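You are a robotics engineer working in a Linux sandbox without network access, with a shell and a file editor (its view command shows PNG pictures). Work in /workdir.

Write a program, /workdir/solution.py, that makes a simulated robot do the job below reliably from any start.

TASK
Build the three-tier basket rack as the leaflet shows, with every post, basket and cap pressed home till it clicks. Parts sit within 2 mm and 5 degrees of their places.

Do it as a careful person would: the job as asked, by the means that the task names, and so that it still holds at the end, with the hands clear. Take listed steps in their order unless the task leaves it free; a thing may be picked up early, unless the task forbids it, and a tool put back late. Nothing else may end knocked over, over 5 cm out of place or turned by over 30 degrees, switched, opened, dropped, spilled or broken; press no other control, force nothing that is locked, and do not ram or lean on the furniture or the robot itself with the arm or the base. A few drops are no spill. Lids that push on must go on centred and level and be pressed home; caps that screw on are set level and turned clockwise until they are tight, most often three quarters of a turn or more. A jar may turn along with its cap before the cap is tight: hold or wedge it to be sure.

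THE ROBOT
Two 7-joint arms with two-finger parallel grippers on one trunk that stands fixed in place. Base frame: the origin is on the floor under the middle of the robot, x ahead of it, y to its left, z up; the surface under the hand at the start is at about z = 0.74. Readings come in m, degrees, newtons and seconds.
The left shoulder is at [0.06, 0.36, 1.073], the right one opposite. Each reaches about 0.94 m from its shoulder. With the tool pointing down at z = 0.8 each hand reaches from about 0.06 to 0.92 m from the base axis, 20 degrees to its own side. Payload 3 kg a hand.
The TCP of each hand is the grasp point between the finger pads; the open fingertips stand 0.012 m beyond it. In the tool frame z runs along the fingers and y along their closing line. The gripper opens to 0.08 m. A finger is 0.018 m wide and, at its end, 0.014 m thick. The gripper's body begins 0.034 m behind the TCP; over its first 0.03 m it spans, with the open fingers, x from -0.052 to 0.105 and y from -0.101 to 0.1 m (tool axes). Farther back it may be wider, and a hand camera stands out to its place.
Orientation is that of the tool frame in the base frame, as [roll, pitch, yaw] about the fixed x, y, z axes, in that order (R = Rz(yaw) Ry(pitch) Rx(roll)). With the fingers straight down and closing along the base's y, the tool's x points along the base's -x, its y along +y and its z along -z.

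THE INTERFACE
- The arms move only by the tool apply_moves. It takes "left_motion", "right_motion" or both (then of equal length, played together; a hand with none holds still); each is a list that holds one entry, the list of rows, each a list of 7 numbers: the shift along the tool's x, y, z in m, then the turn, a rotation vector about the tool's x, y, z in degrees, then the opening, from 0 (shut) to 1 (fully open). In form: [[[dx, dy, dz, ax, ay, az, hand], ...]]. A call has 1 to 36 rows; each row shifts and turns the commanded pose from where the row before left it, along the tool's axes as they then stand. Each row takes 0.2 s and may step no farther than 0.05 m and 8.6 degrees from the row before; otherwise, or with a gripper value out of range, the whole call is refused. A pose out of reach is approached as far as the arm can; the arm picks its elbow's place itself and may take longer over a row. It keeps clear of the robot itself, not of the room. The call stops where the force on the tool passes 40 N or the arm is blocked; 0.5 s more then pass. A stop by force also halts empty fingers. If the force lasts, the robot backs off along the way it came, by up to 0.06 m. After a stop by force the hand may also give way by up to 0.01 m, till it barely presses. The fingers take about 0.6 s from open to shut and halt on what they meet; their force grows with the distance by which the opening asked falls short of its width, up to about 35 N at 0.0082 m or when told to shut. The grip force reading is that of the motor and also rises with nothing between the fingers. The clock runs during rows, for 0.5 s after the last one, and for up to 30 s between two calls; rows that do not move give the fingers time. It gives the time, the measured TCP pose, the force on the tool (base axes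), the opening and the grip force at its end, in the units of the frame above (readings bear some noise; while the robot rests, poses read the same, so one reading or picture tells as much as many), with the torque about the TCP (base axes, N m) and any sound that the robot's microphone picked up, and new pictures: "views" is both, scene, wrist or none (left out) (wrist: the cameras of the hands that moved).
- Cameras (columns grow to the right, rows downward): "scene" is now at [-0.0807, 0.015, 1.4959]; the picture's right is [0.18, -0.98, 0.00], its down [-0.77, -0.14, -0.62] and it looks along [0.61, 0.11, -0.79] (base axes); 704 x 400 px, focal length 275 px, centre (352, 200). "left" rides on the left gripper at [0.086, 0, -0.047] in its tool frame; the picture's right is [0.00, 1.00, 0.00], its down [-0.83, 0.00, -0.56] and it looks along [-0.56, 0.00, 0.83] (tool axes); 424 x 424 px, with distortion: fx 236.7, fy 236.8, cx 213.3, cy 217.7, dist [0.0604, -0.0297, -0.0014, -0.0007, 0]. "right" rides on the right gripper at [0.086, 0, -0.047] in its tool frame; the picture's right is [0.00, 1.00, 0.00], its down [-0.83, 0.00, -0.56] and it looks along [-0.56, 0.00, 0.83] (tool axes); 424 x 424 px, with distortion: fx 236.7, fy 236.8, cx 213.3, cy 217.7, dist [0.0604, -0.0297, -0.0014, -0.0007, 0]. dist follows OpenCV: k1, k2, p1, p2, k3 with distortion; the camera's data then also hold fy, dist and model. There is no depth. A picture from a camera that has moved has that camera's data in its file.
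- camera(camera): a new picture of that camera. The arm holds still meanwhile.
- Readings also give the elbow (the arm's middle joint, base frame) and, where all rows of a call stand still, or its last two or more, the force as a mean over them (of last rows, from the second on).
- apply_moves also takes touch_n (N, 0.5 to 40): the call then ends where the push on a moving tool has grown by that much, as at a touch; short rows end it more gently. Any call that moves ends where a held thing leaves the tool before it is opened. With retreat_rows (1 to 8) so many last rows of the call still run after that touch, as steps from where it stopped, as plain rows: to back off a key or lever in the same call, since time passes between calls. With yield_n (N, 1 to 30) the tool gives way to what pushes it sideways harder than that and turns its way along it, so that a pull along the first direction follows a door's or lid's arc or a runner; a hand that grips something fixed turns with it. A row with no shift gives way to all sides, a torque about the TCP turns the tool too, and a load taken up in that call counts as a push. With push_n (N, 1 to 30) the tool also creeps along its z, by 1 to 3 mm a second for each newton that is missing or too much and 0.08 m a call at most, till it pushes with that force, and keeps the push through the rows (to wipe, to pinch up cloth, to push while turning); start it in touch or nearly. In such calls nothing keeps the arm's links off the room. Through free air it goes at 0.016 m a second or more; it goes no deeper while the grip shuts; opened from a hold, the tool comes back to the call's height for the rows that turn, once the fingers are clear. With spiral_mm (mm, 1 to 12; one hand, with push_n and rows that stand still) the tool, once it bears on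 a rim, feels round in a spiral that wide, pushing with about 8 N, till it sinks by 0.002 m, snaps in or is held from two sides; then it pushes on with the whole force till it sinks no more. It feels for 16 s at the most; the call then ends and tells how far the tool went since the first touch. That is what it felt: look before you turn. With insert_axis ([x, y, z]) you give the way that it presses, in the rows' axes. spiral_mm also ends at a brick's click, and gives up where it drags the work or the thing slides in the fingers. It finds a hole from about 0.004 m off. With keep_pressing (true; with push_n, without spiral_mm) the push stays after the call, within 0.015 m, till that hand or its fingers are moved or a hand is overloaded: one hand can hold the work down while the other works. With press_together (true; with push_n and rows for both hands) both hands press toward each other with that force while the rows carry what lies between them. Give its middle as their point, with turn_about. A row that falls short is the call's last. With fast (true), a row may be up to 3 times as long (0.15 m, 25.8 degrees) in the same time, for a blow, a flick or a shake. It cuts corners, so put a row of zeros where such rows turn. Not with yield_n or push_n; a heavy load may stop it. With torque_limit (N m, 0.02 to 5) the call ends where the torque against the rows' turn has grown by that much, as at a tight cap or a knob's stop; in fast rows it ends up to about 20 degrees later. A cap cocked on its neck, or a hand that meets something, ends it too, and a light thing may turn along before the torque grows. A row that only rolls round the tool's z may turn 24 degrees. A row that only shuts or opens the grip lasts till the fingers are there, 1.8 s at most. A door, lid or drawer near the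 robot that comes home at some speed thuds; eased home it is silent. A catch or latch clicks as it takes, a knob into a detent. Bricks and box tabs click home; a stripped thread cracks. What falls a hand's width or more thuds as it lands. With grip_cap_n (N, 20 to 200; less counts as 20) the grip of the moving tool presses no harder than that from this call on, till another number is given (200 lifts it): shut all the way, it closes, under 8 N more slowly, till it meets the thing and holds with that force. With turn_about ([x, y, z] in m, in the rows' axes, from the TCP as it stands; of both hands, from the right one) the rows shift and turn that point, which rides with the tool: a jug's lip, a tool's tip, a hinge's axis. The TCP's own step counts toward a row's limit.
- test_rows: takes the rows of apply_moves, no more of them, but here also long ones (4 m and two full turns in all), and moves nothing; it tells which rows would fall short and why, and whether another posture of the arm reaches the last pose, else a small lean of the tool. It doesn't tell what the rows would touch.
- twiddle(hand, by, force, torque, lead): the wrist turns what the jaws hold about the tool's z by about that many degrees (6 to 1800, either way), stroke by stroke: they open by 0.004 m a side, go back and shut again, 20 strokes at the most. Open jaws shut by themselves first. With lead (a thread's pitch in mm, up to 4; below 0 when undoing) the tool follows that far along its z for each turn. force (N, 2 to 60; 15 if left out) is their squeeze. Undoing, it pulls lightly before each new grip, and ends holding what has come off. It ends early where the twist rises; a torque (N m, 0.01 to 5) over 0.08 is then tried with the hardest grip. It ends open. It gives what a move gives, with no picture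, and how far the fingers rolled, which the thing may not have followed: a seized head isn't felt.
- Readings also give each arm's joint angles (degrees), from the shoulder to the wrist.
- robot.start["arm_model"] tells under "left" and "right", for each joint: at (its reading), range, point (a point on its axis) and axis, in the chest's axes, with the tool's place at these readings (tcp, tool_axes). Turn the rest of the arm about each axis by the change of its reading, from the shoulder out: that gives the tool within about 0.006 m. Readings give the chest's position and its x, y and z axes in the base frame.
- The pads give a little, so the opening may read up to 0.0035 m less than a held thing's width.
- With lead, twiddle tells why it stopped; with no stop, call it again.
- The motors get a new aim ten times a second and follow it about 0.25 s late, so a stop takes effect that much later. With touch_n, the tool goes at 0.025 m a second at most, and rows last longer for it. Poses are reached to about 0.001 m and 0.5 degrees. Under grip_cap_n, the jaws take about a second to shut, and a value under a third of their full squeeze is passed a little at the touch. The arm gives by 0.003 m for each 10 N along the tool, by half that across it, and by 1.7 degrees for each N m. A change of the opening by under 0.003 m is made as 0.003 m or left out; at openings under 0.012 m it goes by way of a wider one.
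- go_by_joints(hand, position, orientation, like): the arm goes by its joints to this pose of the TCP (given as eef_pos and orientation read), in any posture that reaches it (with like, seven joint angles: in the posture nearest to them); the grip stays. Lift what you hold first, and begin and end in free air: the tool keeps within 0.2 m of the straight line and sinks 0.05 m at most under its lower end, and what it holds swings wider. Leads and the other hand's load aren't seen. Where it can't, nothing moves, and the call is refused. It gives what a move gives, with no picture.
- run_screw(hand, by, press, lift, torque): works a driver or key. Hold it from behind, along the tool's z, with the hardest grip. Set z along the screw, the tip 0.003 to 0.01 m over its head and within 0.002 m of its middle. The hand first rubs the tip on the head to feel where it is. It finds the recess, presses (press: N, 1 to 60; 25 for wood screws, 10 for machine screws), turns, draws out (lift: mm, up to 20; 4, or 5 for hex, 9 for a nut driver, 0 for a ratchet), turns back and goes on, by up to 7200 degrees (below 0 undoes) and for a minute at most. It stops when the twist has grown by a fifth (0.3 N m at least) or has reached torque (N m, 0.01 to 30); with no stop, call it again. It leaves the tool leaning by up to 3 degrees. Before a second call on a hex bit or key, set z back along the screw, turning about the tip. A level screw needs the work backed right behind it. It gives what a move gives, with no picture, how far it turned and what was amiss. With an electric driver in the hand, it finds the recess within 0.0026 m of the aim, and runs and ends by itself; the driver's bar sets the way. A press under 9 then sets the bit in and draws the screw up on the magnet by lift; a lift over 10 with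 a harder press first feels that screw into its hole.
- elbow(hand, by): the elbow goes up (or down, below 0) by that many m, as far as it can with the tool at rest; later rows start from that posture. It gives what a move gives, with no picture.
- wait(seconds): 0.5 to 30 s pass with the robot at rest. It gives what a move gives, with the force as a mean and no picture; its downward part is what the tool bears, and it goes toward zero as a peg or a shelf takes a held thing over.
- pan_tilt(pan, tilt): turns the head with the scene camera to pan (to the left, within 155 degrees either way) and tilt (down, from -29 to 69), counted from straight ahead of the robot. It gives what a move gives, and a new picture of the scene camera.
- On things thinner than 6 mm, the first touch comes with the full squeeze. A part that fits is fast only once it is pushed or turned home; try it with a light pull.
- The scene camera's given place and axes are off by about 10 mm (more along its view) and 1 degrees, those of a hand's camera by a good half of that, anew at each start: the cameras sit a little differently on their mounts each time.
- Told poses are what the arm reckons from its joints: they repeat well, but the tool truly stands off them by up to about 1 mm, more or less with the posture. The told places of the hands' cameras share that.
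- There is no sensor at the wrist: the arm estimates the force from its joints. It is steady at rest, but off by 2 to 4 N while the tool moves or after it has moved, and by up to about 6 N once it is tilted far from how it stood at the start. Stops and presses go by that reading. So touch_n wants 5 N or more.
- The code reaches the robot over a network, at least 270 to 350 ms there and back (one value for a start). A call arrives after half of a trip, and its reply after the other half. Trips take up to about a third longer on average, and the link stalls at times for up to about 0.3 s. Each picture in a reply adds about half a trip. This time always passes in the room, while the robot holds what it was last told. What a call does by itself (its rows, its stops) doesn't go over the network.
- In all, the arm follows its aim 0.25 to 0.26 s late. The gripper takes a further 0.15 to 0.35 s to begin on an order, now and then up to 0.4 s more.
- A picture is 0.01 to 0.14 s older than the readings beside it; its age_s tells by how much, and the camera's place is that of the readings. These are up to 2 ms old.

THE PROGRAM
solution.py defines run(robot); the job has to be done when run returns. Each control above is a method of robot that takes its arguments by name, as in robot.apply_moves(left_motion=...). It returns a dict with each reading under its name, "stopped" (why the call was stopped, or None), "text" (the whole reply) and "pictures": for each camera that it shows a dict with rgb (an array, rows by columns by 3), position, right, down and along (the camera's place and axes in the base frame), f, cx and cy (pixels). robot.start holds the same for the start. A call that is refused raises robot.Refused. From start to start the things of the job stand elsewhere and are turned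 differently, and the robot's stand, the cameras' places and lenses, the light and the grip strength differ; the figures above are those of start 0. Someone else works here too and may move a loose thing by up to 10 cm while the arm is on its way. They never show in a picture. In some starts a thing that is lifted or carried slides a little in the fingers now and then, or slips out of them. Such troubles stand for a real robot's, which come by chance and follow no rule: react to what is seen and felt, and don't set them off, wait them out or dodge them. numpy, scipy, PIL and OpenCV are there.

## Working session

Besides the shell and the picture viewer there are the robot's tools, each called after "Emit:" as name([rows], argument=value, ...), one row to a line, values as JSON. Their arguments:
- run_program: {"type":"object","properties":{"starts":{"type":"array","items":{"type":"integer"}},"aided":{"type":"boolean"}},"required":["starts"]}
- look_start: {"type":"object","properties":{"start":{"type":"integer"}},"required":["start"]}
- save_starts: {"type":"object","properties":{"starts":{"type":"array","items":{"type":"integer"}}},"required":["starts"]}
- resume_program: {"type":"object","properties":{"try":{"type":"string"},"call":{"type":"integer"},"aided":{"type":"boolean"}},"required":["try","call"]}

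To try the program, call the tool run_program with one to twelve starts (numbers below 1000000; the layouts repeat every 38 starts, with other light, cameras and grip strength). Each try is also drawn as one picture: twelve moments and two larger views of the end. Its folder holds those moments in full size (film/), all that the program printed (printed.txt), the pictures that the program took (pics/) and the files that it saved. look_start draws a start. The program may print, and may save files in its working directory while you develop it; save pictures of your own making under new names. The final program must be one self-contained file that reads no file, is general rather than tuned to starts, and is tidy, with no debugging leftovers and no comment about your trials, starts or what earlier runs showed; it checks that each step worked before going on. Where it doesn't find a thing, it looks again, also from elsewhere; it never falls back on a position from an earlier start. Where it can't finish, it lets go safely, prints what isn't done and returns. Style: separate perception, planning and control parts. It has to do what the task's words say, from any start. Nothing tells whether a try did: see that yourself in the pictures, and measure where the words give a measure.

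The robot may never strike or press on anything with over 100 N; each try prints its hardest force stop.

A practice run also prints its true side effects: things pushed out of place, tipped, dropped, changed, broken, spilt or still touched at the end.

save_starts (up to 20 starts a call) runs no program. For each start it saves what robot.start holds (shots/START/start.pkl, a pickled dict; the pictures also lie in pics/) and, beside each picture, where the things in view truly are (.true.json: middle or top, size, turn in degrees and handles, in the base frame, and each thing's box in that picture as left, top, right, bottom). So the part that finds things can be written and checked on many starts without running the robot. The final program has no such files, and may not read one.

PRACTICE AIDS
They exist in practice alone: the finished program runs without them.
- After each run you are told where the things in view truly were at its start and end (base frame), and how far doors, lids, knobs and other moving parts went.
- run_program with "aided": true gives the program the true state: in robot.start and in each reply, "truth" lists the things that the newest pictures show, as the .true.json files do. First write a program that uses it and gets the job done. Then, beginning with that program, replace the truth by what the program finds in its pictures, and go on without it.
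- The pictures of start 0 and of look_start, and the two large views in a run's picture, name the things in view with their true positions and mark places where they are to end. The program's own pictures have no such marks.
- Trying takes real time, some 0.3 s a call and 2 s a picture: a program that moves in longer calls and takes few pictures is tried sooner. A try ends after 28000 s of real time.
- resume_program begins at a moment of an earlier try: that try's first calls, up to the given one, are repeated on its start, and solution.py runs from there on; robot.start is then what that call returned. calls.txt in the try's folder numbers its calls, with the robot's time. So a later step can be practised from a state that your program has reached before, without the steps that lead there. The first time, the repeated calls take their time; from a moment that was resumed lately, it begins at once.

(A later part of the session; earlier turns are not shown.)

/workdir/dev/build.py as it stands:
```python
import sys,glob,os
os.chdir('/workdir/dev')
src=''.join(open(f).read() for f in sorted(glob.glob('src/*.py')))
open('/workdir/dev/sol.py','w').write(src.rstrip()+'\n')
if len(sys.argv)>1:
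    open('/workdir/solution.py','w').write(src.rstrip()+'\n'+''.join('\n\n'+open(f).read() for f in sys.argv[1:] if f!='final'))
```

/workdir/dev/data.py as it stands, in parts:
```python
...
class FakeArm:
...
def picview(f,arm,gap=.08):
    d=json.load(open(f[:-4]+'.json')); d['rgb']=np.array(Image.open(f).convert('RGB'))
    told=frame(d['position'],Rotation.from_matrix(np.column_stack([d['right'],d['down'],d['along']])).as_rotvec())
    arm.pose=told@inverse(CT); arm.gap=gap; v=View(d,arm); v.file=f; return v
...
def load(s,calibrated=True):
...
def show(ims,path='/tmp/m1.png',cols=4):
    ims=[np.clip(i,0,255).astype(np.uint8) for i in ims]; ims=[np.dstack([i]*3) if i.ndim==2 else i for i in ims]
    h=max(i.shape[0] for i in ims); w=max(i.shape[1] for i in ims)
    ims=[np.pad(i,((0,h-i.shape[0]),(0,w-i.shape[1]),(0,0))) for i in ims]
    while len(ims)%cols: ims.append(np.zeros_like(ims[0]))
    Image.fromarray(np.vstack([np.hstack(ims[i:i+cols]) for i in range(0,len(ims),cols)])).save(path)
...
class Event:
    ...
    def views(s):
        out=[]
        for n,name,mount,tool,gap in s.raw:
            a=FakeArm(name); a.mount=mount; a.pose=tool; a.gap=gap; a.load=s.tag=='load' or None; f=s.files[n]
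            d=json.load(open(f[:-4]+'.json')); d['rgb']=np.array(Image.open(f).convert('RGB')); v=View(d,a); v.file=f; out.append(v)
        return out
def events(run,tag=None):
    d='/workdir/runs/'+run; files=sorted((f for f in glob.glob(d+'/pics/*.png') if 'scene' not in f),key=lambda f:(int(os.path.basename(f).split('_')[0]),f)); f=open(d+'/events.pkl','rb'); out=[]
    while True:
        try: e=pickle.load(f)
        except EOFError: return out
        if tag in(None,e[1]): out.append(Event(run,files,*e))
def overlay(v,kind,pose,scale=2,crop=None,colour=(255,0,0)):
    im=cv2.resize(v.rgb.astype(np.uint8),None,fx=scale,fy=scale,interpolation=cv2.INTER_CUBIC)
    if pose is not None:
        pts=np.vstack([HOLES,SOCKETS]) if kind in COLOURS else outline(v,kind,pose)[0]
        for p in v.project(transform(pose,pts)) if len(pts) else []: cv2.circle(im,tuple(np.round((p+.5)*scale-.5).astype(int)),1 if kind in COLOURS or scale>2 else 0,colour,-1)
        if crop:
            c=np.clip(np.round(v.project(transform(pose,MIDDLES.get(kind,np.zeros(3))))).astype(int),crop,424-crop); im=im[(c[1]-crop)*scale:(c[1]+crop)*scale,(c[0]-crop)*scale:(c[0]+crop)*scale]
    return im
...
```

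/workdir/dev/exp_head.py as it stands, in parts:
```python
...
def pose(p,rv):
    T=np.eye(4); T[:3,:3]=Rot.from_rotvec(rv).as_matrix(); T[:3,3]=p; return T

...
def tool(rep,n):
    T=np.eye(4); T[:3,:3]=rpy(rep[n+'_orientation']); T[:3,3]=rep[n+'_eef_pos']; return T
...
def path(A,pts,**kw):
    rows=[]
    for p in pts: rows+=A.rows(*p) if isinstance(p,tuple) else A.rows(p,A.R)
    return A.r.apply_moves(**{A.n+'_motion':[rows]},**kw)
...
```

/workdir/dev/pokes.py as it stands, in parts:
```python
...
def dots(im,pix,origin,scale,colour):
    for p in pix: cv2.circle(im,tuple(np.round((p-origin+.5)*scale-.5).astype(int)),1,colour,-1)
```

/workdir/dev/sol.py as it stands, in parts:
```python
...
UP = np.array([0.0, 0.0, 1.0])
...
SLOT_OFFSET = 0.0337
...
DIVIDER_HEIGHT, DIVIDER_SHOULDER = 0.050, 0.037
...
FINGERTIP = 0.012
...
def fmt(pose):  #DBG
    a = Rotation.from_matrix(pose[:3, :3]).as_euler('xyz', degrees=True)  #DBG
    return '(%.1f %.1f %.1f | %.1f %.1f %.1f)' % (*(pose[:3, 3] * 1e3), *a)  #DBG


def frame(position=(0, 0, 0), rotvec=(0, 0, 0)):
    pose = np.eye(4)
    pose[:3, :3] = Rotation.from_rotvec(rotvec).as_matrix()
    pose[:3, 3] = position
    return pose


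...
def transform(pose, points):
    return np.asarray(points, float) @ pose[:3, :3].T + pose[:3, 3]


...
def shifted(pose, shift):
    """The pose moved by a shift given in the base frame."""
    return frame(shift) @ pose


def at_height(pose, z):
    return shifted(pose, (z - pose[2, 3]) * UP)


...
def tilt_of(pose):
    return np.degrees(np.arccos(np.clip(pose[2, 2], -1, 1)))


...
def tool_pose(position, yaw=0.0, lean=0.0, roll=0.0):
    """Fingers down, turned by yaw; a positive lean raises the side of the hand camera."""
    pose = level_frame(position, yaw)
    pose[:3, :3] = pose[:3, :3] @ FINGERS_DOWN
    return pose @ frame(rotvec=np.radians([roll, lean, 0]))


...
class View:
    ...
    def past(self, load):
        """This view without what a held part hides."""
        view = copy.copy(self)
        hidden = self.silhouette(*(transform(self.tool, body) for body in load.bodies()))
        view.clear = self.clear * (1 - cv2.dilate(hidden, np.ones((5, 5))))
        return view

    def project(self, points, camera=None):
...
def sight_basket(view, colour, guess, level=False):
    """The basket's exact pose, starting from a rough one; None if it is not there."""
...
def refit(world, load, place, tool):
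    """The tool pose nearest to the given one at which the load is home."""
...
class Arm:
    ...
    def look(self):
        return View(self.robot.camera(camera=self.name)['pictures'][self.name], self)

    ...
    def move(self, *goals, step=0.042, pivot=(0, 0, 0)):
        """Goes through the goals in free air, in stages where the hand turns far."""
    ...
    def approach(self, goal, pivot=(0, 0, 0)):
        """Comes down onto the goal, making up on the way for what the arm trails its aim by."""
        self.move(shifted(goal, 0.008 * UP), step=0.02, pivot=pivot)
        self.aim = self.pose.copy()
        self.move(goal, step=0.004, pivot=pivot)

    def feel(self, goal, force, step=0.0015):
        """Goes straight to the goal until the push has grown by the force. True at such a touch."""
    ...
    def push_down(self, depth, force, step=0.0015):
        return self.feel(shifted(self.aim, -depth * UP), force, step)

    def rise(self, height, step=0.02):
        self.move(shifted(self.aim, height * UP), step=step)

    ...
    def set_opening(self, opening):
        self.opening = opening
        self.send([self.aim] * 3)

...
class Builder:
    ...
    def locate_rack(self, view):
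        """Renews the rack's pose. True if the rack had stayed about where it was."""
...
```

View /tmp/m1.png

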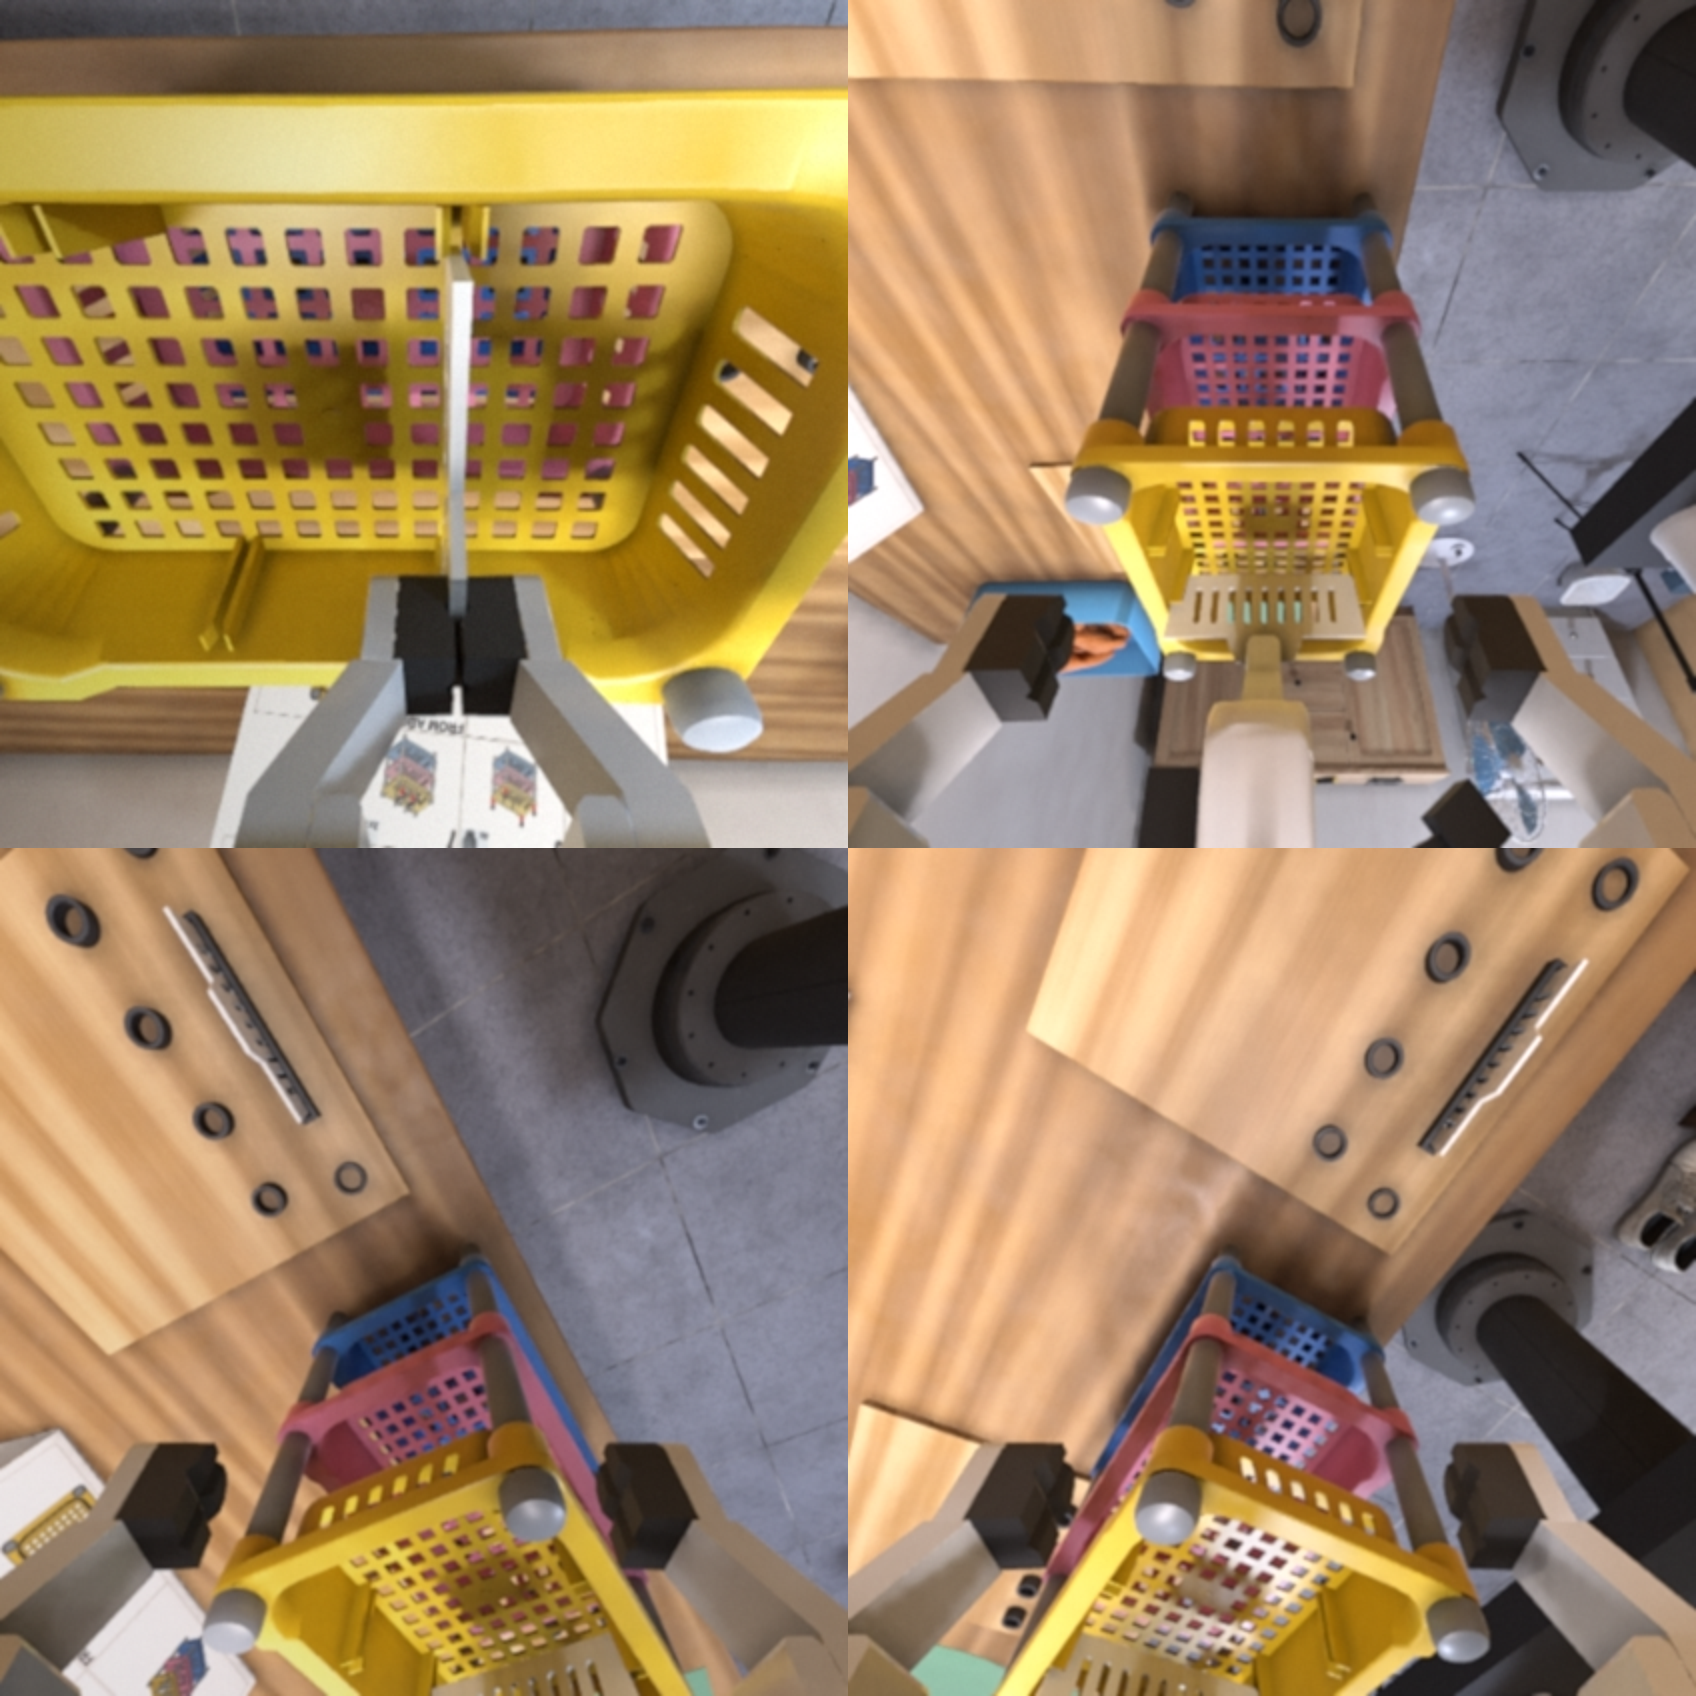

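```bash
cd /workdir/dev; grep -E " rack |fit |calib" /workdir/runs/024_start23/log.txt | awk '{$1=$1};1' | cut -c1-140 | tail -32; grep calib /workdir/runs/024_start23/log.txt | cut -c1-200
```

```text
365 grasp left fit 0.06 [0. 0. 0.] 0.14
377 fit post left
380 rack 40 (651.5 40.4 837.0 | 0.0 0.0 90.0)
392 grasp right fit 0.44 [-45. 0. 0.] 0.166
408 fit post right
411 rack 71 (650.0 43.6 837.7 | 0.0 0.0 90.1)
424 grasp right fit 0.06 [0. 0. 0.] 0.163
435 fit post right
438 rack 54 (650.0 42.9 838.3 | 0.0 0.0 89.8)
467 fit post right
468 rack 51 (650.6 45.0 837.9 | 0.0 0.0 90.8)
480 grasp right fit 2.47 [-179. 20. -0.] 0.01
541 grasp right fit 2.39 [-179. 20. -0.] 0.014
562 fit yellow right
569 rack 47 (649.1 44.6 837.4 | 0.0 0.0 90.3)
585 rack 101 (649.4 44.1 928.2 | 0.0 0.0 -89.7)
605 grasp right fit -0.06 [0. 0. 0.] 0.173
615 fit cap right
619 rack 81 (649.3 45.1 927.2 | 0.0 0.0 -89.7)
652 grasp left fit -0.06 [0. 0. 0.] 0.24
662 fit cap left
666 rack 81 (649.2 41.7 926.0 | 0.0 0.0 -90.0)
690 grasp right fit 0.06 [0. 0. 0.] 0.106
700 fit cap right
704 rack 80 (649.4 45.2 926.7 | 0.0 0.0 -90.5)
726 grasp left fit 0.34 [0. 0. 0.] 0.254
737 fit cap left
740 rack 80 (648.6 42.2 926.0 | 0.0 0.0 -90.5)
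756 grasp left fit 0.17 [-87. 0. 0.] 0.192
769 fit divider left
775 rack 93 (648.6 42.8 926.8 | 0.0 0.0 -90.2)
805 fit divider left
   43 calibrated left 6 0.2 [-0.0046  0.0069  0.006  -0.0095 -0.0078  0.0042] (705.8 74.7 750.0 | 0.0 0.0 167.3)
   83 calibrated right 6 0.2 [ 0.0032  0.0013 -0.0043 -0.0017  0.0023 -0.0037] (705.2 76.3 750.0 | 0.0 0.0 167.1)
```

```bash
cd /workdir/dev; cat > /tmp/c.py <<'EOF'
from data import *
st=[e for e in events('024_start23','state') if e.clock<770][-1]; w=st.world
ev=[e for e in events('024_start23','load') if e.part.kind=='divider']
fs=sorted(f for f in glob.glob('/workdir/runs/025_start23/pics/*.png') if 'scene' not in f)[-4:]
ims=[]
held=ev[0].part.pose
for i,f in enumerate(fs):
    a=FakeArm('left' if 'left' in f else 'right'); a.mount=st.arms[a.name][0]; v=picview(f,a,.0018 if i==0 else .08)
    s=sight_basket(v,'yellow',w.rack,level=False); print(s and (len(s.holes),fmt(s.pose)), fmt(v.tool))
    if i==0: tool=v.tool; v0=v
    if i==1: v1=v
h=ev[0].views[0]
for v,t in((h,h.tool),(v0,tool)):
    im=overlay(v,'divider',t@held,4)[400:1500,760:1100]; ims.append(im)
ims.append(overlay(v1,'divider',tool@held,6)[1400:2500,800:1700])
show([np.hstack(ims)],cols=1)
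EOF
./py -W ignore /tmp/c.py
```

```text
(82, '(647.7 41.9 927.3 | -0.2 0.1 -90.2)') (651.1 75.9 997.2 | -179.5 0.2 179.8)
None (648.1 -107.5 1045.9 | 179.8 14.7 -90.4)
(52, '(647.5 44.6 926.0 | -0.2 -0.3 -90.6)') (589.8 -127.6 1026.2 | 179.9 -9.9 -119.9)
None (709.2 -127.3 1026.2 | -179.7 -9.7 -59.8)
```

View /tmp/m1.png

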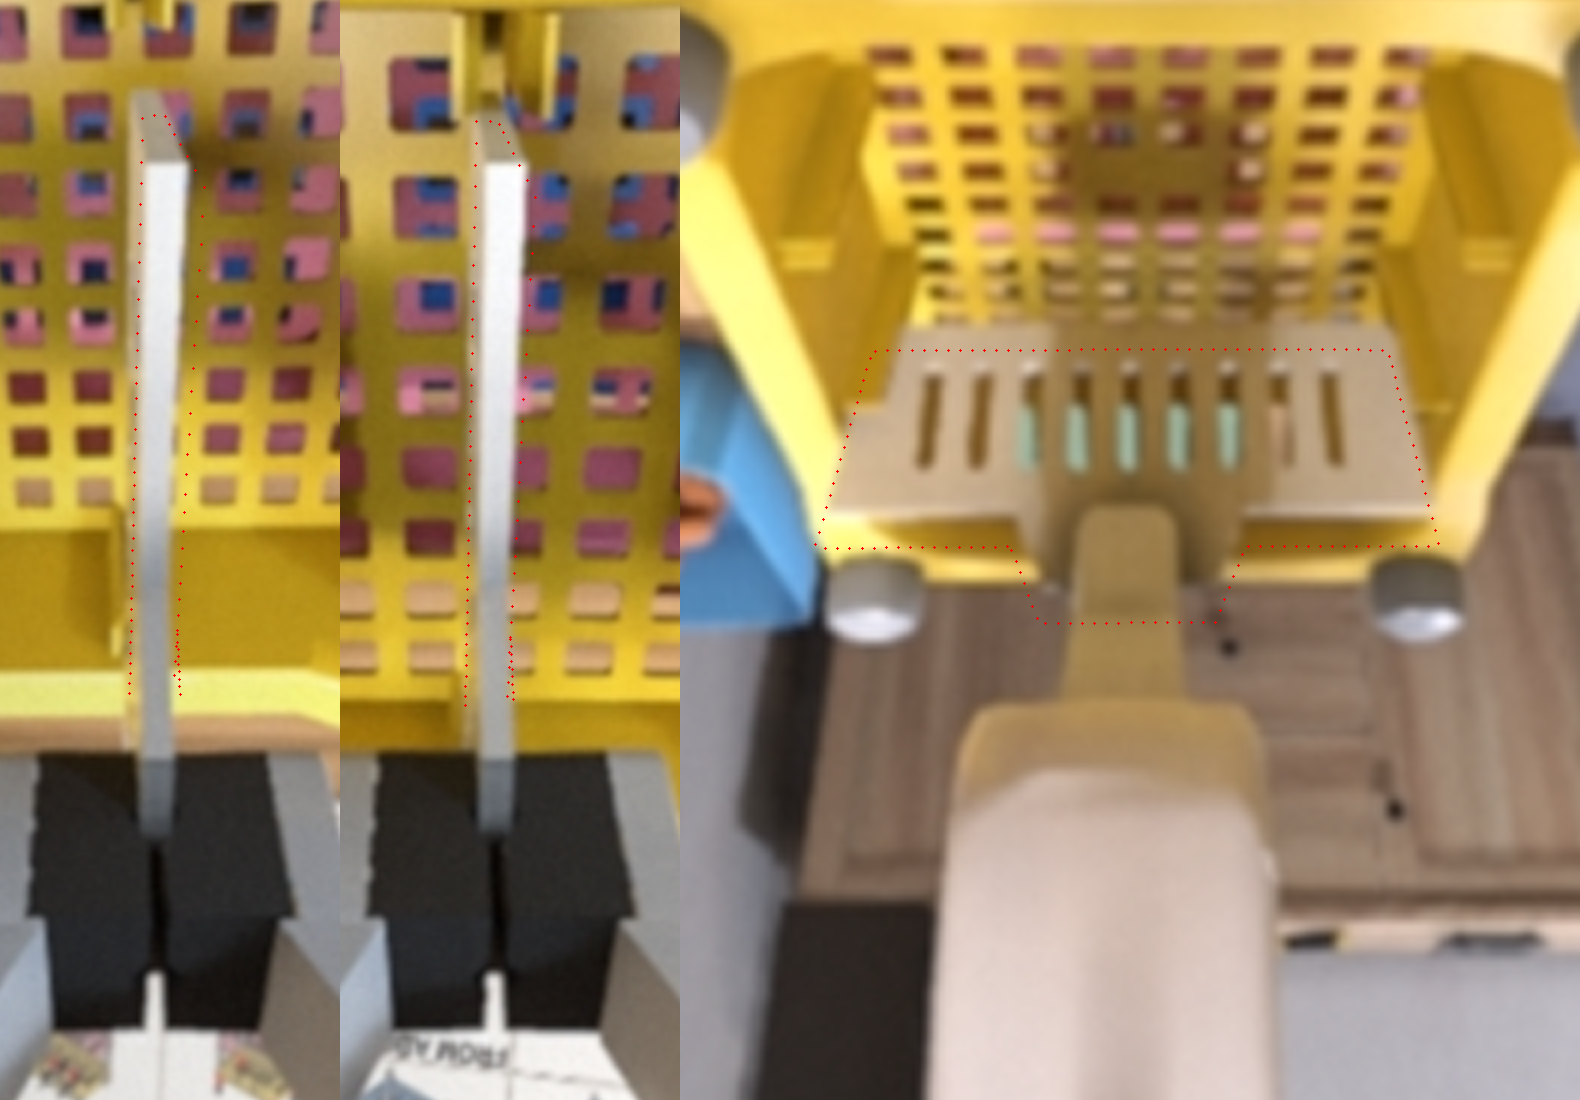

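```bash
cd /workdir/dev; cat > /tmp/e.py <<'EOF'
def experiment(b, robot):
    L,R=b.arms['left'],b.arms['right']; w=b.world
    L.load=None
    L.set_opening(.02); L.look()
    L.rise(.03); v=L.look()
    b.locate_rack(v)
    L.set_opening(0)
    seat=w.seat('divider',-1 if w.seat('divider',-1)[1,3]>w.rack[1,3] else 1)
    goal=L.aim.copy(); goal[:3,3]=transform(seat,(0,.006,DIVIDER_HEIGHT+FINGERTIP))
    L.move(shifted(goal,.025*UP)); L.push_down(.03,6,step=.002); print(fmt(L.pose),fmt(goal),L.force); L.look()
    L.rise(.05); L.opening=.08; L.rise(.01); L.look()
EOF
python3 resume.py 024_start23 770 /tmp/e.py
cat > last.py <<'EOF'
"""last.py RUN N [scale] [cols]: montage of the last N hand pictures."""
import glob,sys,os
from PIL import Image
run,n=sys.argv[1],int(sys.argv[2]); s=int(424*float(sys.argv[3])) if len(sys.argv)>3 else 424; c=int(sys.argv[4]) if len(sys.argv)>4 else 4
fs=sorted((f for f in glob.glob(f'/workdir/runs/{run}/pics/*.png') if 'scene' not in f),key=lambda f:int(os.path.basename(f).split('_')[0]))[-n:]
m=Image.new('RGB',(s*c,s*-(-len(fs)//c)))
for i,f in enumerate(fs): m.paste(Image.open(f).convert('RGB').resize((s,s),Image.BICUBIC),(i%c*s,i//c*s))
m.save('/tmp/m1.png')
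EOF
```

```text
state at 769.3 -> call ['396', '769.3', 's', 'apply_moves']
```

Emit:
resume_program(try="024_start23", call=402)

```text
start 23: the program ran to its end; ended at 797 s after 11 calls; force stops 0; side effects: none; picture: runs/026_start23/film.png
truly, at the start (base frame, m): footed blue basket middle [0.705, 0.075, 0.767], turned -13.0 degrees; white basket divider middle [0.655, 0.347, 0.774], turned -87.0 degrees; white basket divider middle [0.63, -0.262, 0.774], turned -91.0 degrees; pink basket middle [0.855, 0.332, 0.772], turned 92.0 degrees; yellow basket middle [0.89, -0.23, 0.772], turned 2.0 degrees; grey post middle [0.708, 0.439, 0.793], turned 93.0 degrees; grey post middle [0.711, 0.38, 0.793], turned 93.0 degrees; grey post middle [0.715, 0.32, 0.793], turned 93.0 degrees; grey post middle [0.718, 0.26, 0.793], turned 93.0 degrees; grey post middle [0.689, -0.173, 0.793], turned 89.0 degrees; grey post middle [0.688, -0.233, 0.793], turned 89.0 degrees; grey post middle [0.687, -0.293, 0.793], turned 89.0 degrees; grey post middle [0.686, -0.353, 0.793], turned 89.0 degrees; grey dome cap middle [0.589, 0.478, 0.752], turned 130.0 degrees; grey dome cap middle [0.587, 0.364, 0.752], turned 161.0 degrees; grey dome cap middle [0.666, -0.06, 0.752], turned 41.0 degrees
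truly, at the end (base frame, m): footed blue basket middle [0.647, 0.043, 0.767], turned -90.0 degrees; white basket divider middle [0.65, 0.076, 0.969], turned 0.0 degrees; white basket divider middle [0.63, -0.262, 0.774], turned -91.0 degrees; pink basket middle [0.647, 0.043, 0.859], turned 90.0 degrees; yellow basket middle [0.647, 0.043, 0.947], turned -90.0 degrees; grey post middle [0.585, 0.147, 0.914], turned 73.0 degrees; grey post middle [0.585, 0.147, 0.826], turned 103.0 degrees; grey post middle [0.708, -0.061, 0.826], turned 154.0 degrees; grey post middle [0.584, -0.061, 0.826], turned 109.0 degrees; grey post middle [0.584, -0.061, 0.914], turned 108.0 degrees; grey post middle [0.708, -0.061, 0.914], turned 153.0 degrees; grey dome cap middle [0.709, 0.147, 0.972], turned 109.0 degrees; grey dome cap middle [0.585, 0.147, 0.972], turned 141.0 degrees; grey dome cap middle [0.708, -0.061, 0.972], turned 105.0 degrees; grey dome cap middle [0.584, -0.061, 0.972], turned -154.0 degrees; pink basket board middle [0.768, 0.352, 0.751], turned -87.0 degrees
(648.1 81.4 1006.0 | -179.5 0.2 179.8) (648.1 81.5 990.2 | -179.5 0.2 179.8) [-2.9, 1.0, 0.9]
```

```bash
cd /workdir/dev; python3 last.py 026_start23 4
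```

```text
(no output)
```

View /tmp/m1.png

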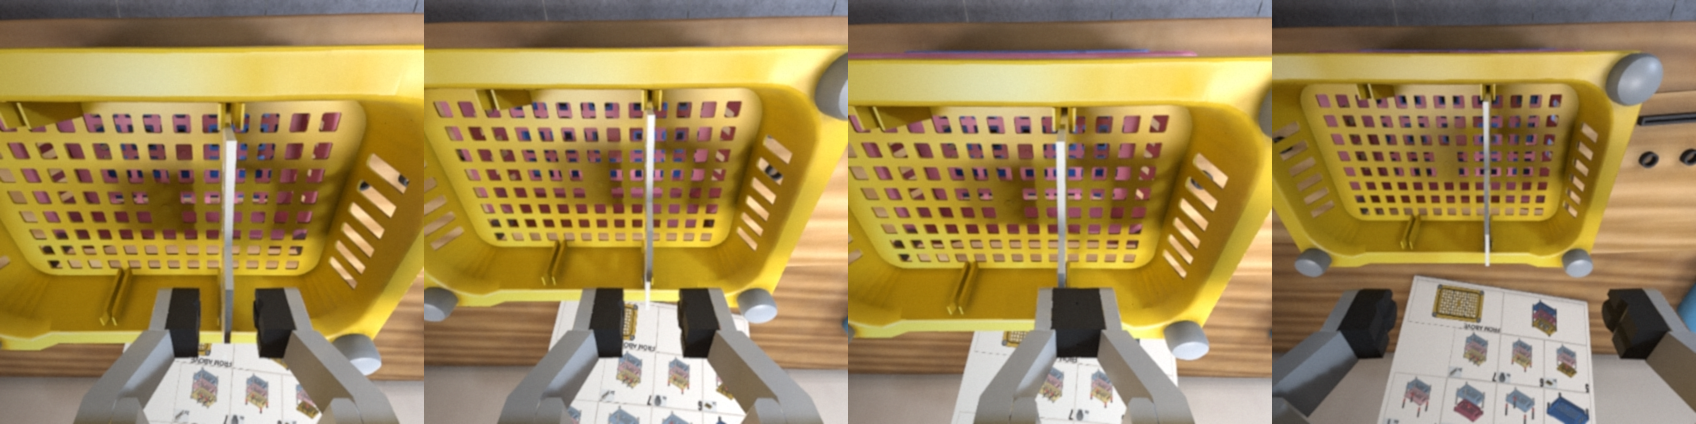

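```bash
cd /workdir/dev; cat > /tmp/e.py <<'EOF'
def experiment(b, robot):
    L,R=b.arms['left'],b.arms['right']; w=b.world
    L.load=None; L.opening=.08
    c=np.array([.648,.0765,.927])
    for yaw,pos in ((0,(.03,0.0,.11)),(-30,(.03,-0.02,.11)),(-90,(.0,-0.02,.11)),(-150,(-.03,-0.02,.11)),(-178,(-.03,0,.11))):
        L.move(tool_pose(c+pos,yaw)); r=robot.camera(camera='left')
    print([t for t in r['truth'] if 'divider' in t['name']])
    L.move(tool_pose(c+(0,0.006,.11),-90)); L.set_opening(0); L.move(tool_pose(c+(0,0,.09),-90))
    for f in (8,12,16,20,25):
        L.push_down(.035,f,step=.002); print(f,fmt(L.pose))
    L.rise(.05); print([t for t in robot.camera(camera='left')['truth'] if 'divider' in t['name']])
EOF
python3 resume.py 024_start23 770 /tmp/e.py; tail -3 /workdir/runs/026_start23/calls.txt
```

```text
state at 769.3 -> call ['396', '769.3', 's', 'apply_moves']
411 794.6 s apply_moves
412 795.9 s apply_moves
413 796.2 s camera
```

Emit:
resume_program(try="026_start23", call=412, aided=true)

```text
start 23: the program ran to its end; ended at 831 s after 21 calls; force stops 0; side effects: none; picture: runs/027_start23/film.png
truly, at the start (base frame, m): footed blue basket middle [0.705, 0.075, 0.767], turned -13.0 degrees; white basket divider middle [0.655, 0.347, 0.774], turned -87.0 degrees; white basket divider middle [0.63, -0.262, 0.774], turned -91.0 degrees; pink basket middle [0.855, 0.332, 0.772], turned 92.0 degrees; yellow basket middle [0.89, -0.23, 0.772], turned 2.0 degrees; grey post middle [0.708, 0.439, 0.793], turned 93.0 degrees; grey post middle [0.711, 0.38, 0.793], turned 93.0 degrees; grey post middle [0.715, 0.32, 0.793], turned 93.0 degrees; grey post middle [0.718, 0.26, 0.793], turned 93.0 degrees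; grey post middle [0.689, -0.173, 0.793], turned 89.0 degrees; grey post middle [0.688, -0.233, 0.793], turned 89.0 degrees; grey post middle [0.687, -0.293, 0.793], turned 89.0 degrees; grey post middle [0.686, -0.353, 0.793], turned 89.0 degrees; grey dome cap middle [0.589, 0.478, 0.752], turned 130.0 degrees; grey dome cap middle [0.587, 0.364, 0.752], turned 161.0 degrees; grey dome cap middle [0.666, -0.06, 0.752], turned 41.0 degrees
truly, at the end (base frame, m): footed blue basket middle [0.646, 0.043, 0.767], turned -90.0 degrees; white basket divider middle [0.65, 0.076, 0.967], turned 1.0 degrees; white basket divider middle [0.63, -0.262, 0.774], turned -91.0 degrees; pink basket middle [0.646, 0.043, 0.859], turned 90.0 degrees; yellow basket middle [0.646, 0.043, 0.947], turned -90.0 degrees; grey post middle [0.585, 0.148, 0.914], turned 73.0 degrees; grey post middle [0.585, 0.148, 0.826], turned 103.0 degrees; grey post middle [0.708, -0.061, 0.826], turned 154.0 degrees; grey post middle [0.584, -0.06, 0.826], turned 109.0 degrees; grey post middle [0.584, -0.06, 0.914], turned 108.0 degrees; grey post middle [0.708, -0.061, 0.914], turned 154.0 degrees; grey dome cap middle [0.709, 0.147, 0.972], turned 109.0 degrees; grey dome cap middle [0.585, 0.148, 0.972], turned 141.0 degrees; grey dome cap middle [0.708, -0.061, 0.972], turned 106.0 degrees; grey dome cap middle [0.584, -0.06, 0.972], turned -154.0 degrees; pink basket board middle [0.768, 0.352, 0.751], turned -87.0 degrees
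[{'name': 'white basket divider', 'centre': [0.65, 0.076, 0.969], 'size': [0.116, 0.002, 0.05], 'yaw': 0.0, 'tilt': 0, 'foot_top_z': [0.944, 0.994]}, {'name': 'white basket divider', 'centre': [0.63, -0.262, 0.774], 'size': [0.116, 0.002, 0.05], 'yaw': -91.0, 'tilt': 0, 'foot_top_z': [0.749, 0.799]}]
8 (648.3 75.9 1005.9 | -179.9 -0.2 90.2)
12 (648.4 75.1 1005.7 | -179.8 -0.2 90.2)
16 (648.4 75.6 1005.4 | 179.7 0.0 90.1)
20 (648.6 76.1 1004.9 | -179.8 0.0 90.2)
25 (649.1 76.1 1004.5 | 180.0 -0.1 90.2)
[{'name': 'white basket divider', 'centre': [0.65, 0.076, 0.967], 'size': [0.116, 0.002, 0.05], 'yaw': 1.0, 'tilt': 4, 'foot_top_z': [0.942, 0.992]}, {'name': 'white basket divider', 'centre': [0.63, -0.262, 0.774], 'size': [0.116, 0.002, 0.05], 'yaw': -91.0, 'tilt': 0, 'foot_top_z': [0.749, 0.799]}]
```

```bash
cd /workdir/dev; python3 last.py 027_start23 6 1.3 3
```

```text
(no output)
```

View /tmp/m1.png

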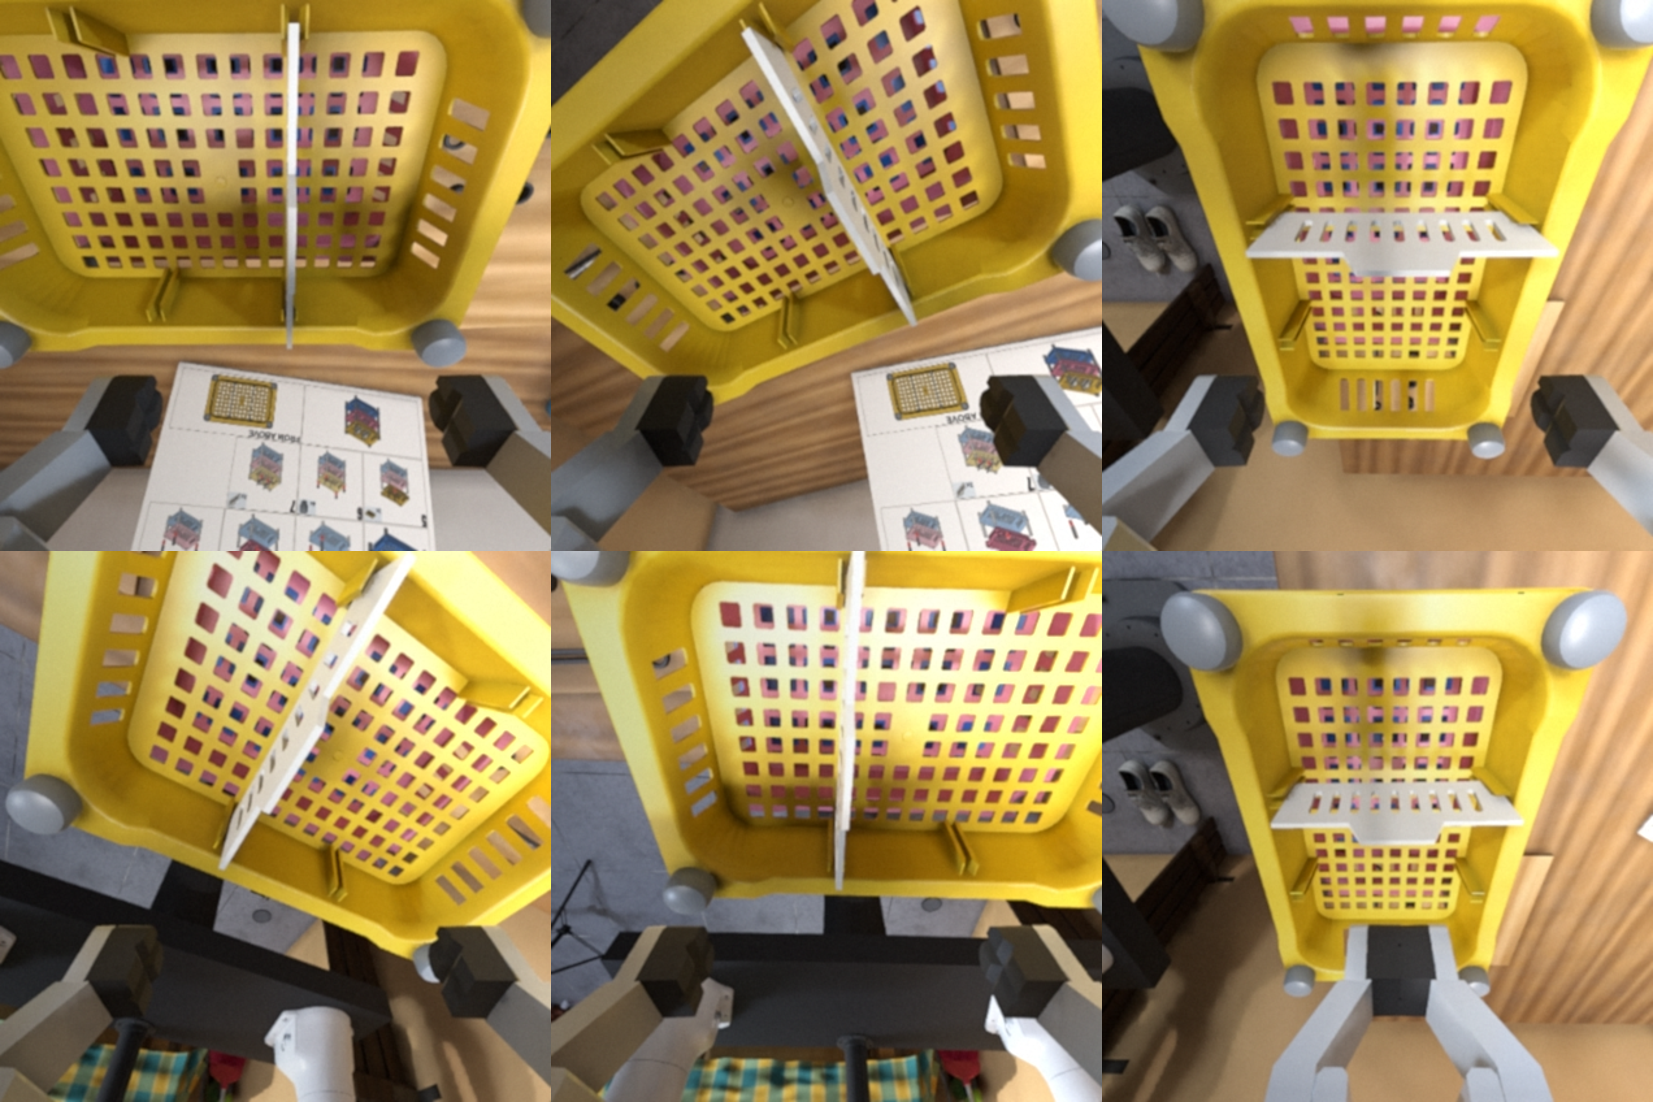

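```bash
cd /workdir/dev; cat > /tmp/c.py <<'EOF'
from pokes import *
st=[e for e in events('024_start23','state') if e.clock<770][-1]; w=st.world
fs=sorted((f for f in glob.glob('/workdir/runs/027_start23/pics/*.png') if 'scene' not in f),key=lambda f:int(os.path.basename(f).split('_')[0]))[-6:-1]
ims=[]
a=FakeArm('left'); a.mount=st.arms['left'][0]
for f,targets in ((fs[0],[(-1,-1),(1,-1),(-1,1)]),(fs[4],[(-1,1),(-1,-1),(1,1)]),(fs[1],[(-1,-1)]),(fs[3],[(-1,-1)])):
    v=picview(f,a); s=sight_basket(v,'yellow',w.rack); print(len(s.holes),fmt(s.pose))
    for sx,sy in targets:
        c=v.project(transform(s.pose,(sx*SLOT_OFFSET,sy*.053,.02))); o=np.clip(np.round(c).astype(int)-[35,40],0,344); S=6
        im=cv2.resize(v.rgb.astype(np.uint8)[o[1]:o[1]+80,o[0]:o[0]+70],None,fx=S,fy=S,interpolation=cv2.INTER_CUBIC)
        for d in(-.002,.002):
            dots(im,v.project(transform(s.pose,[(sx*SLOT_OFFSET+d,sy*(.047+.216*z),z) for z in np.linspace(.002,.0365,8)]+[(sx*SLOT_OFFSET+d,sy*y,.0365) for y in (.058,.061)])),o,S,(255,0,0))
        ims.append(im)
show(ims,cols=4)
EOF
./py -W ignore /tmp/c.py
```

```text
101 (647.5 42.1 927.0 | -0.4 0.2 -90.1)
63 (647.4 42.3 926.9 | 0.7 0.1 -90.2)
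67 (647.2 41.8 926.7 | 0.1 0.5 -90.1)
72 (647.4 42.6 927.0 | 0.7 -0.1 -90.2)
```

View /tmp/m1.png

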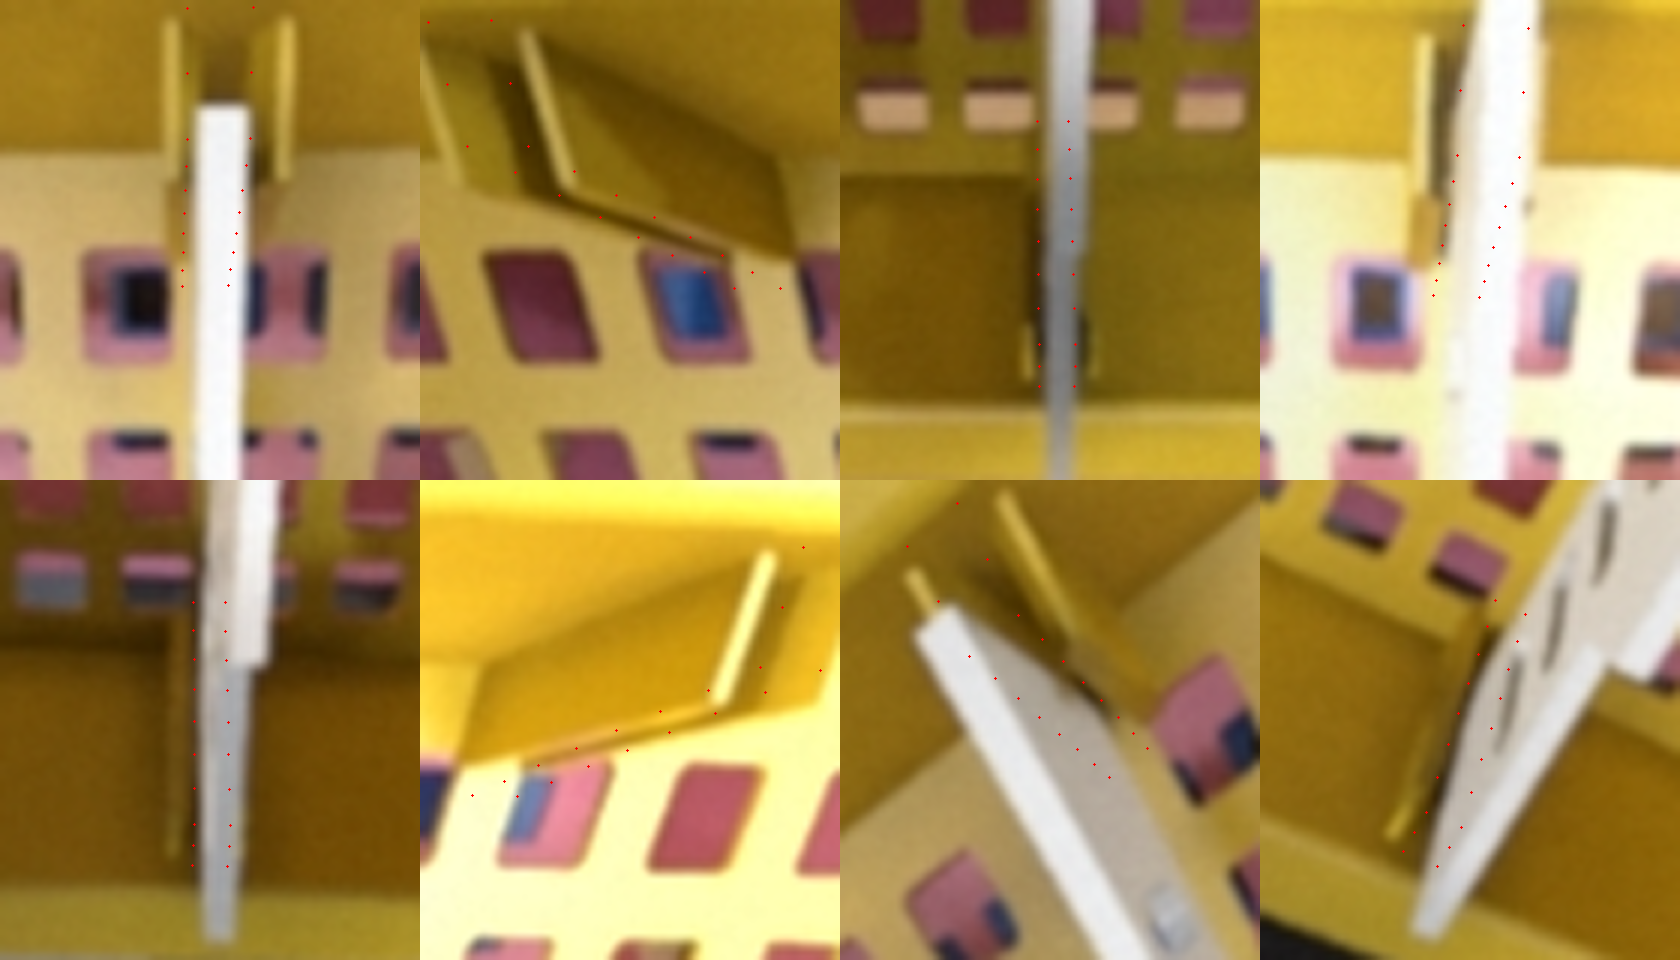

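```bash
cd /workdir/dev; cat > /tmp/e.py <<'EOF'
def experiment(b, robot):
    L=b.arms['left']; w=b.world
    L.load.pose=frame((.0002,-.0001,.053))@frame(rotvec=(np.pi,0,0))
    slot=-1 if w.seat('divider',-1)[1,3]>w.rack[1,3] else 1
    def probe(dx,dy,low):
        home=refit(w,L.load,slot,L.aim)
        L.move(shifted(home,.055*UP)); v=L.look(); b.locate_rack(v.past(L.load)); w.rack=at_height(w.rack,.926); before=w.rack
        home=refit(w,L.load,slot,L.aim)
        L.approach(shifted(home,(dx/1e3,dy/1e3,.041)))
        t=L.feel(at_height(L.aim,home[2,3]+low/1e3),5,step=.002)
        p=(L.pose[:3,3]-home[:3,3])*1e3
        s=sight_basket(L.look().past(L.load),'yellow',w.rack)
        print(dx,dy,t,p.round(1),'rack moved',s and ((s.pose[:3,3]-before[:3,3])*1e3).round(1),s and round(tilt_of(s.pose),1))
        L.rise(.02)
    for dy in (0,1,2,3,4,5.5,-1,-2,-3,-4,-5.5): probe(4.5,dy,28)
    for dx in (3,2,1,0,-1,-2): probe(dx,3,26)
EOF
python3 resume.py 024_start23 770 /tmp/e.py
```

```text
state at 769.3 -> call ['396', '769.3', 's', 'apply_moves']
```

Emit:
resume_program(try="024_start23", call=398)

```text
start 23: the program ran to its end; ended at 927 s after 119 calls; force stops 0; side effects: rack divider is still touched; picture: runs/028_start23/film.png
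truly, at the start (base frame, m): footed blue basket middle [0.705, 0.075, 0.767], turned -13.0 degrees; white basket divider middle [0.655, 0.347, 0.774], turned -87.0 degrees; white basket divider middle [0.63, -0.262, 0.774], turned -91.0 degrees; pink basket middle [0.855, 0.332, 0.772], turned 92.0 degrees; yellow basket middle [0.89, -0.23, 0.772], turned 2.0 degrees; grey post middle [0.708, 0.439, 0.793], turned 93.0 degrees; grey post middle [0.711, 0.38, 0.793], turned 93.0 degrees; grey post middle [0.715, 0.32, 0.793], turned 93.0 degrees; grey post middle [0.718, 0.26, 0.793], turned 93.0 degrees; grey post middle [0.689, -0.173, 0.793], turned 89.0 degrees; grey post middle [0.688, -0.233, 0.793], turned 89.0 degrees; grey post middle [0.687, -0.293, 0.793], turned 89.0 degrees; grey post middle [0.686, -0.353, 0.793], turned 89.0 degrees; grey dome cap middle [0.589, 0.478, 0.752], turned 130.0 degrees; grey dome cap middle [0.587, 0.364, 0.752], turned 161.0 degrees; grey dome cap middle [0.666, -0.06, 0.752], turned 41.0 degrees
truly, at the end (base frame, m): footed blue basket middle [0.651, 0.049, 0.767], turned -90.0 degrees; white basket divider middle [0.65, 0.083, 0.994], turned 0.0 degrees; white basket divider middle [0.63, -0.262, 0.774], turned -91.0 degrees; pink basket middle [0.651, 0.049, 0.859], turned 90.0 degrees; yellow basket middle [0.651, 0.049, 0.947], turned -90.0 degrees; grey post middle [0.714, 0.152, 0.914], turned 103.0 degrees; grey post middle [0.59, 0.153, 0.914], turned 73.0 degrees; grey post middle [0.59, 0.153, 0.826], turned 103.0 degrees; grey post middle [0.713, -0.056, 0.826], turned 154.0 degrees; grey post middle [0.589, -0.055, 0.826], turned 109.0 degrees; grey post middle [0.589, -0.055, 0.914], turned 108.0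 degrees; grey post middle [0.713, -0.056, 0.914], turned 153.0 degrees; grey dome cap middle [0.714, 0.152, 0.972], turned 109.0 degrees; grey dome cap middle [0.59, 0.153, 0.972], turned 141.0 degrees; grey dome cap middle [0.713, -0.056, 0.972], turned 105.0 degrees; grey dome cap middle [0.589, -0.055, 0.972], turned -154.0 degrees
4.5 0 False [ 4.3 -0.1 27.1] rack moved [ 0.4 -0.2  0.9] 0.3
4.5 1 False [ 3.7  1.6 28. ] rack moved [ 0.2 -0.1  0.9] 0.3
4.5 2 False [ 4.5  2.2 27.7] rack moved [0.4 0.8 1.1] 0.2
4.5 3 False [ 4.   2.4 28.1] rack moved [0.3 0.6 1. ] 0.3
4.5 4 True [ 4.4  3.8 34.4] rack moved [ 0.  -0.3  0.8] 0.3
4.5 5.5 True [ 4.5  5.  34.5] rack moved [0.2 0.1 1. ] 0.3
4.5 -1 False [ 4.6 -0.7 27.6] rack moved [ 0.5 -1.   1. ] 0.3
4.5 -2 True [ 4.3 -1.9 34.4] rack moved [-0.4  0.1  1.1] 0.3
4.5 -3 True [ 5.2 -2.9 34.4] rack moved [0.7 0.3 1.2] 0.4
4.5 -4 False [ 4.  -4.7 27.5] rack moved [0.3 0.2 1. ] 0.3
4.5 -5.5 False [ 4.9 -5.5 27.9] rack moved [ 0.7 -0.1  0.9] 0.3
3 3 False [ 2.6  3.3 26.3] rack moved [0.7 1.2 0.7] 0.2
2 3 False [ 2.4  2.7 25.9] rack moved [0.1 0.5 0.9] 0.2
1 3 True [ 1.6  2.8 34.7] rack moved [ 0.1 -0.2  0.8] 0.3
0 3 True [ 0.3  2.8 34.2] rack moved [ 0.  -0.1  0.9] 0.3
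-1 3 False [-1.3  3.4 25. ] rack moved [0.1 1.4 0.9] 0.2
-2 3 False [-1.6  2.2 25.9] rack moved [0.4 0.3 1. ] 0.2
```

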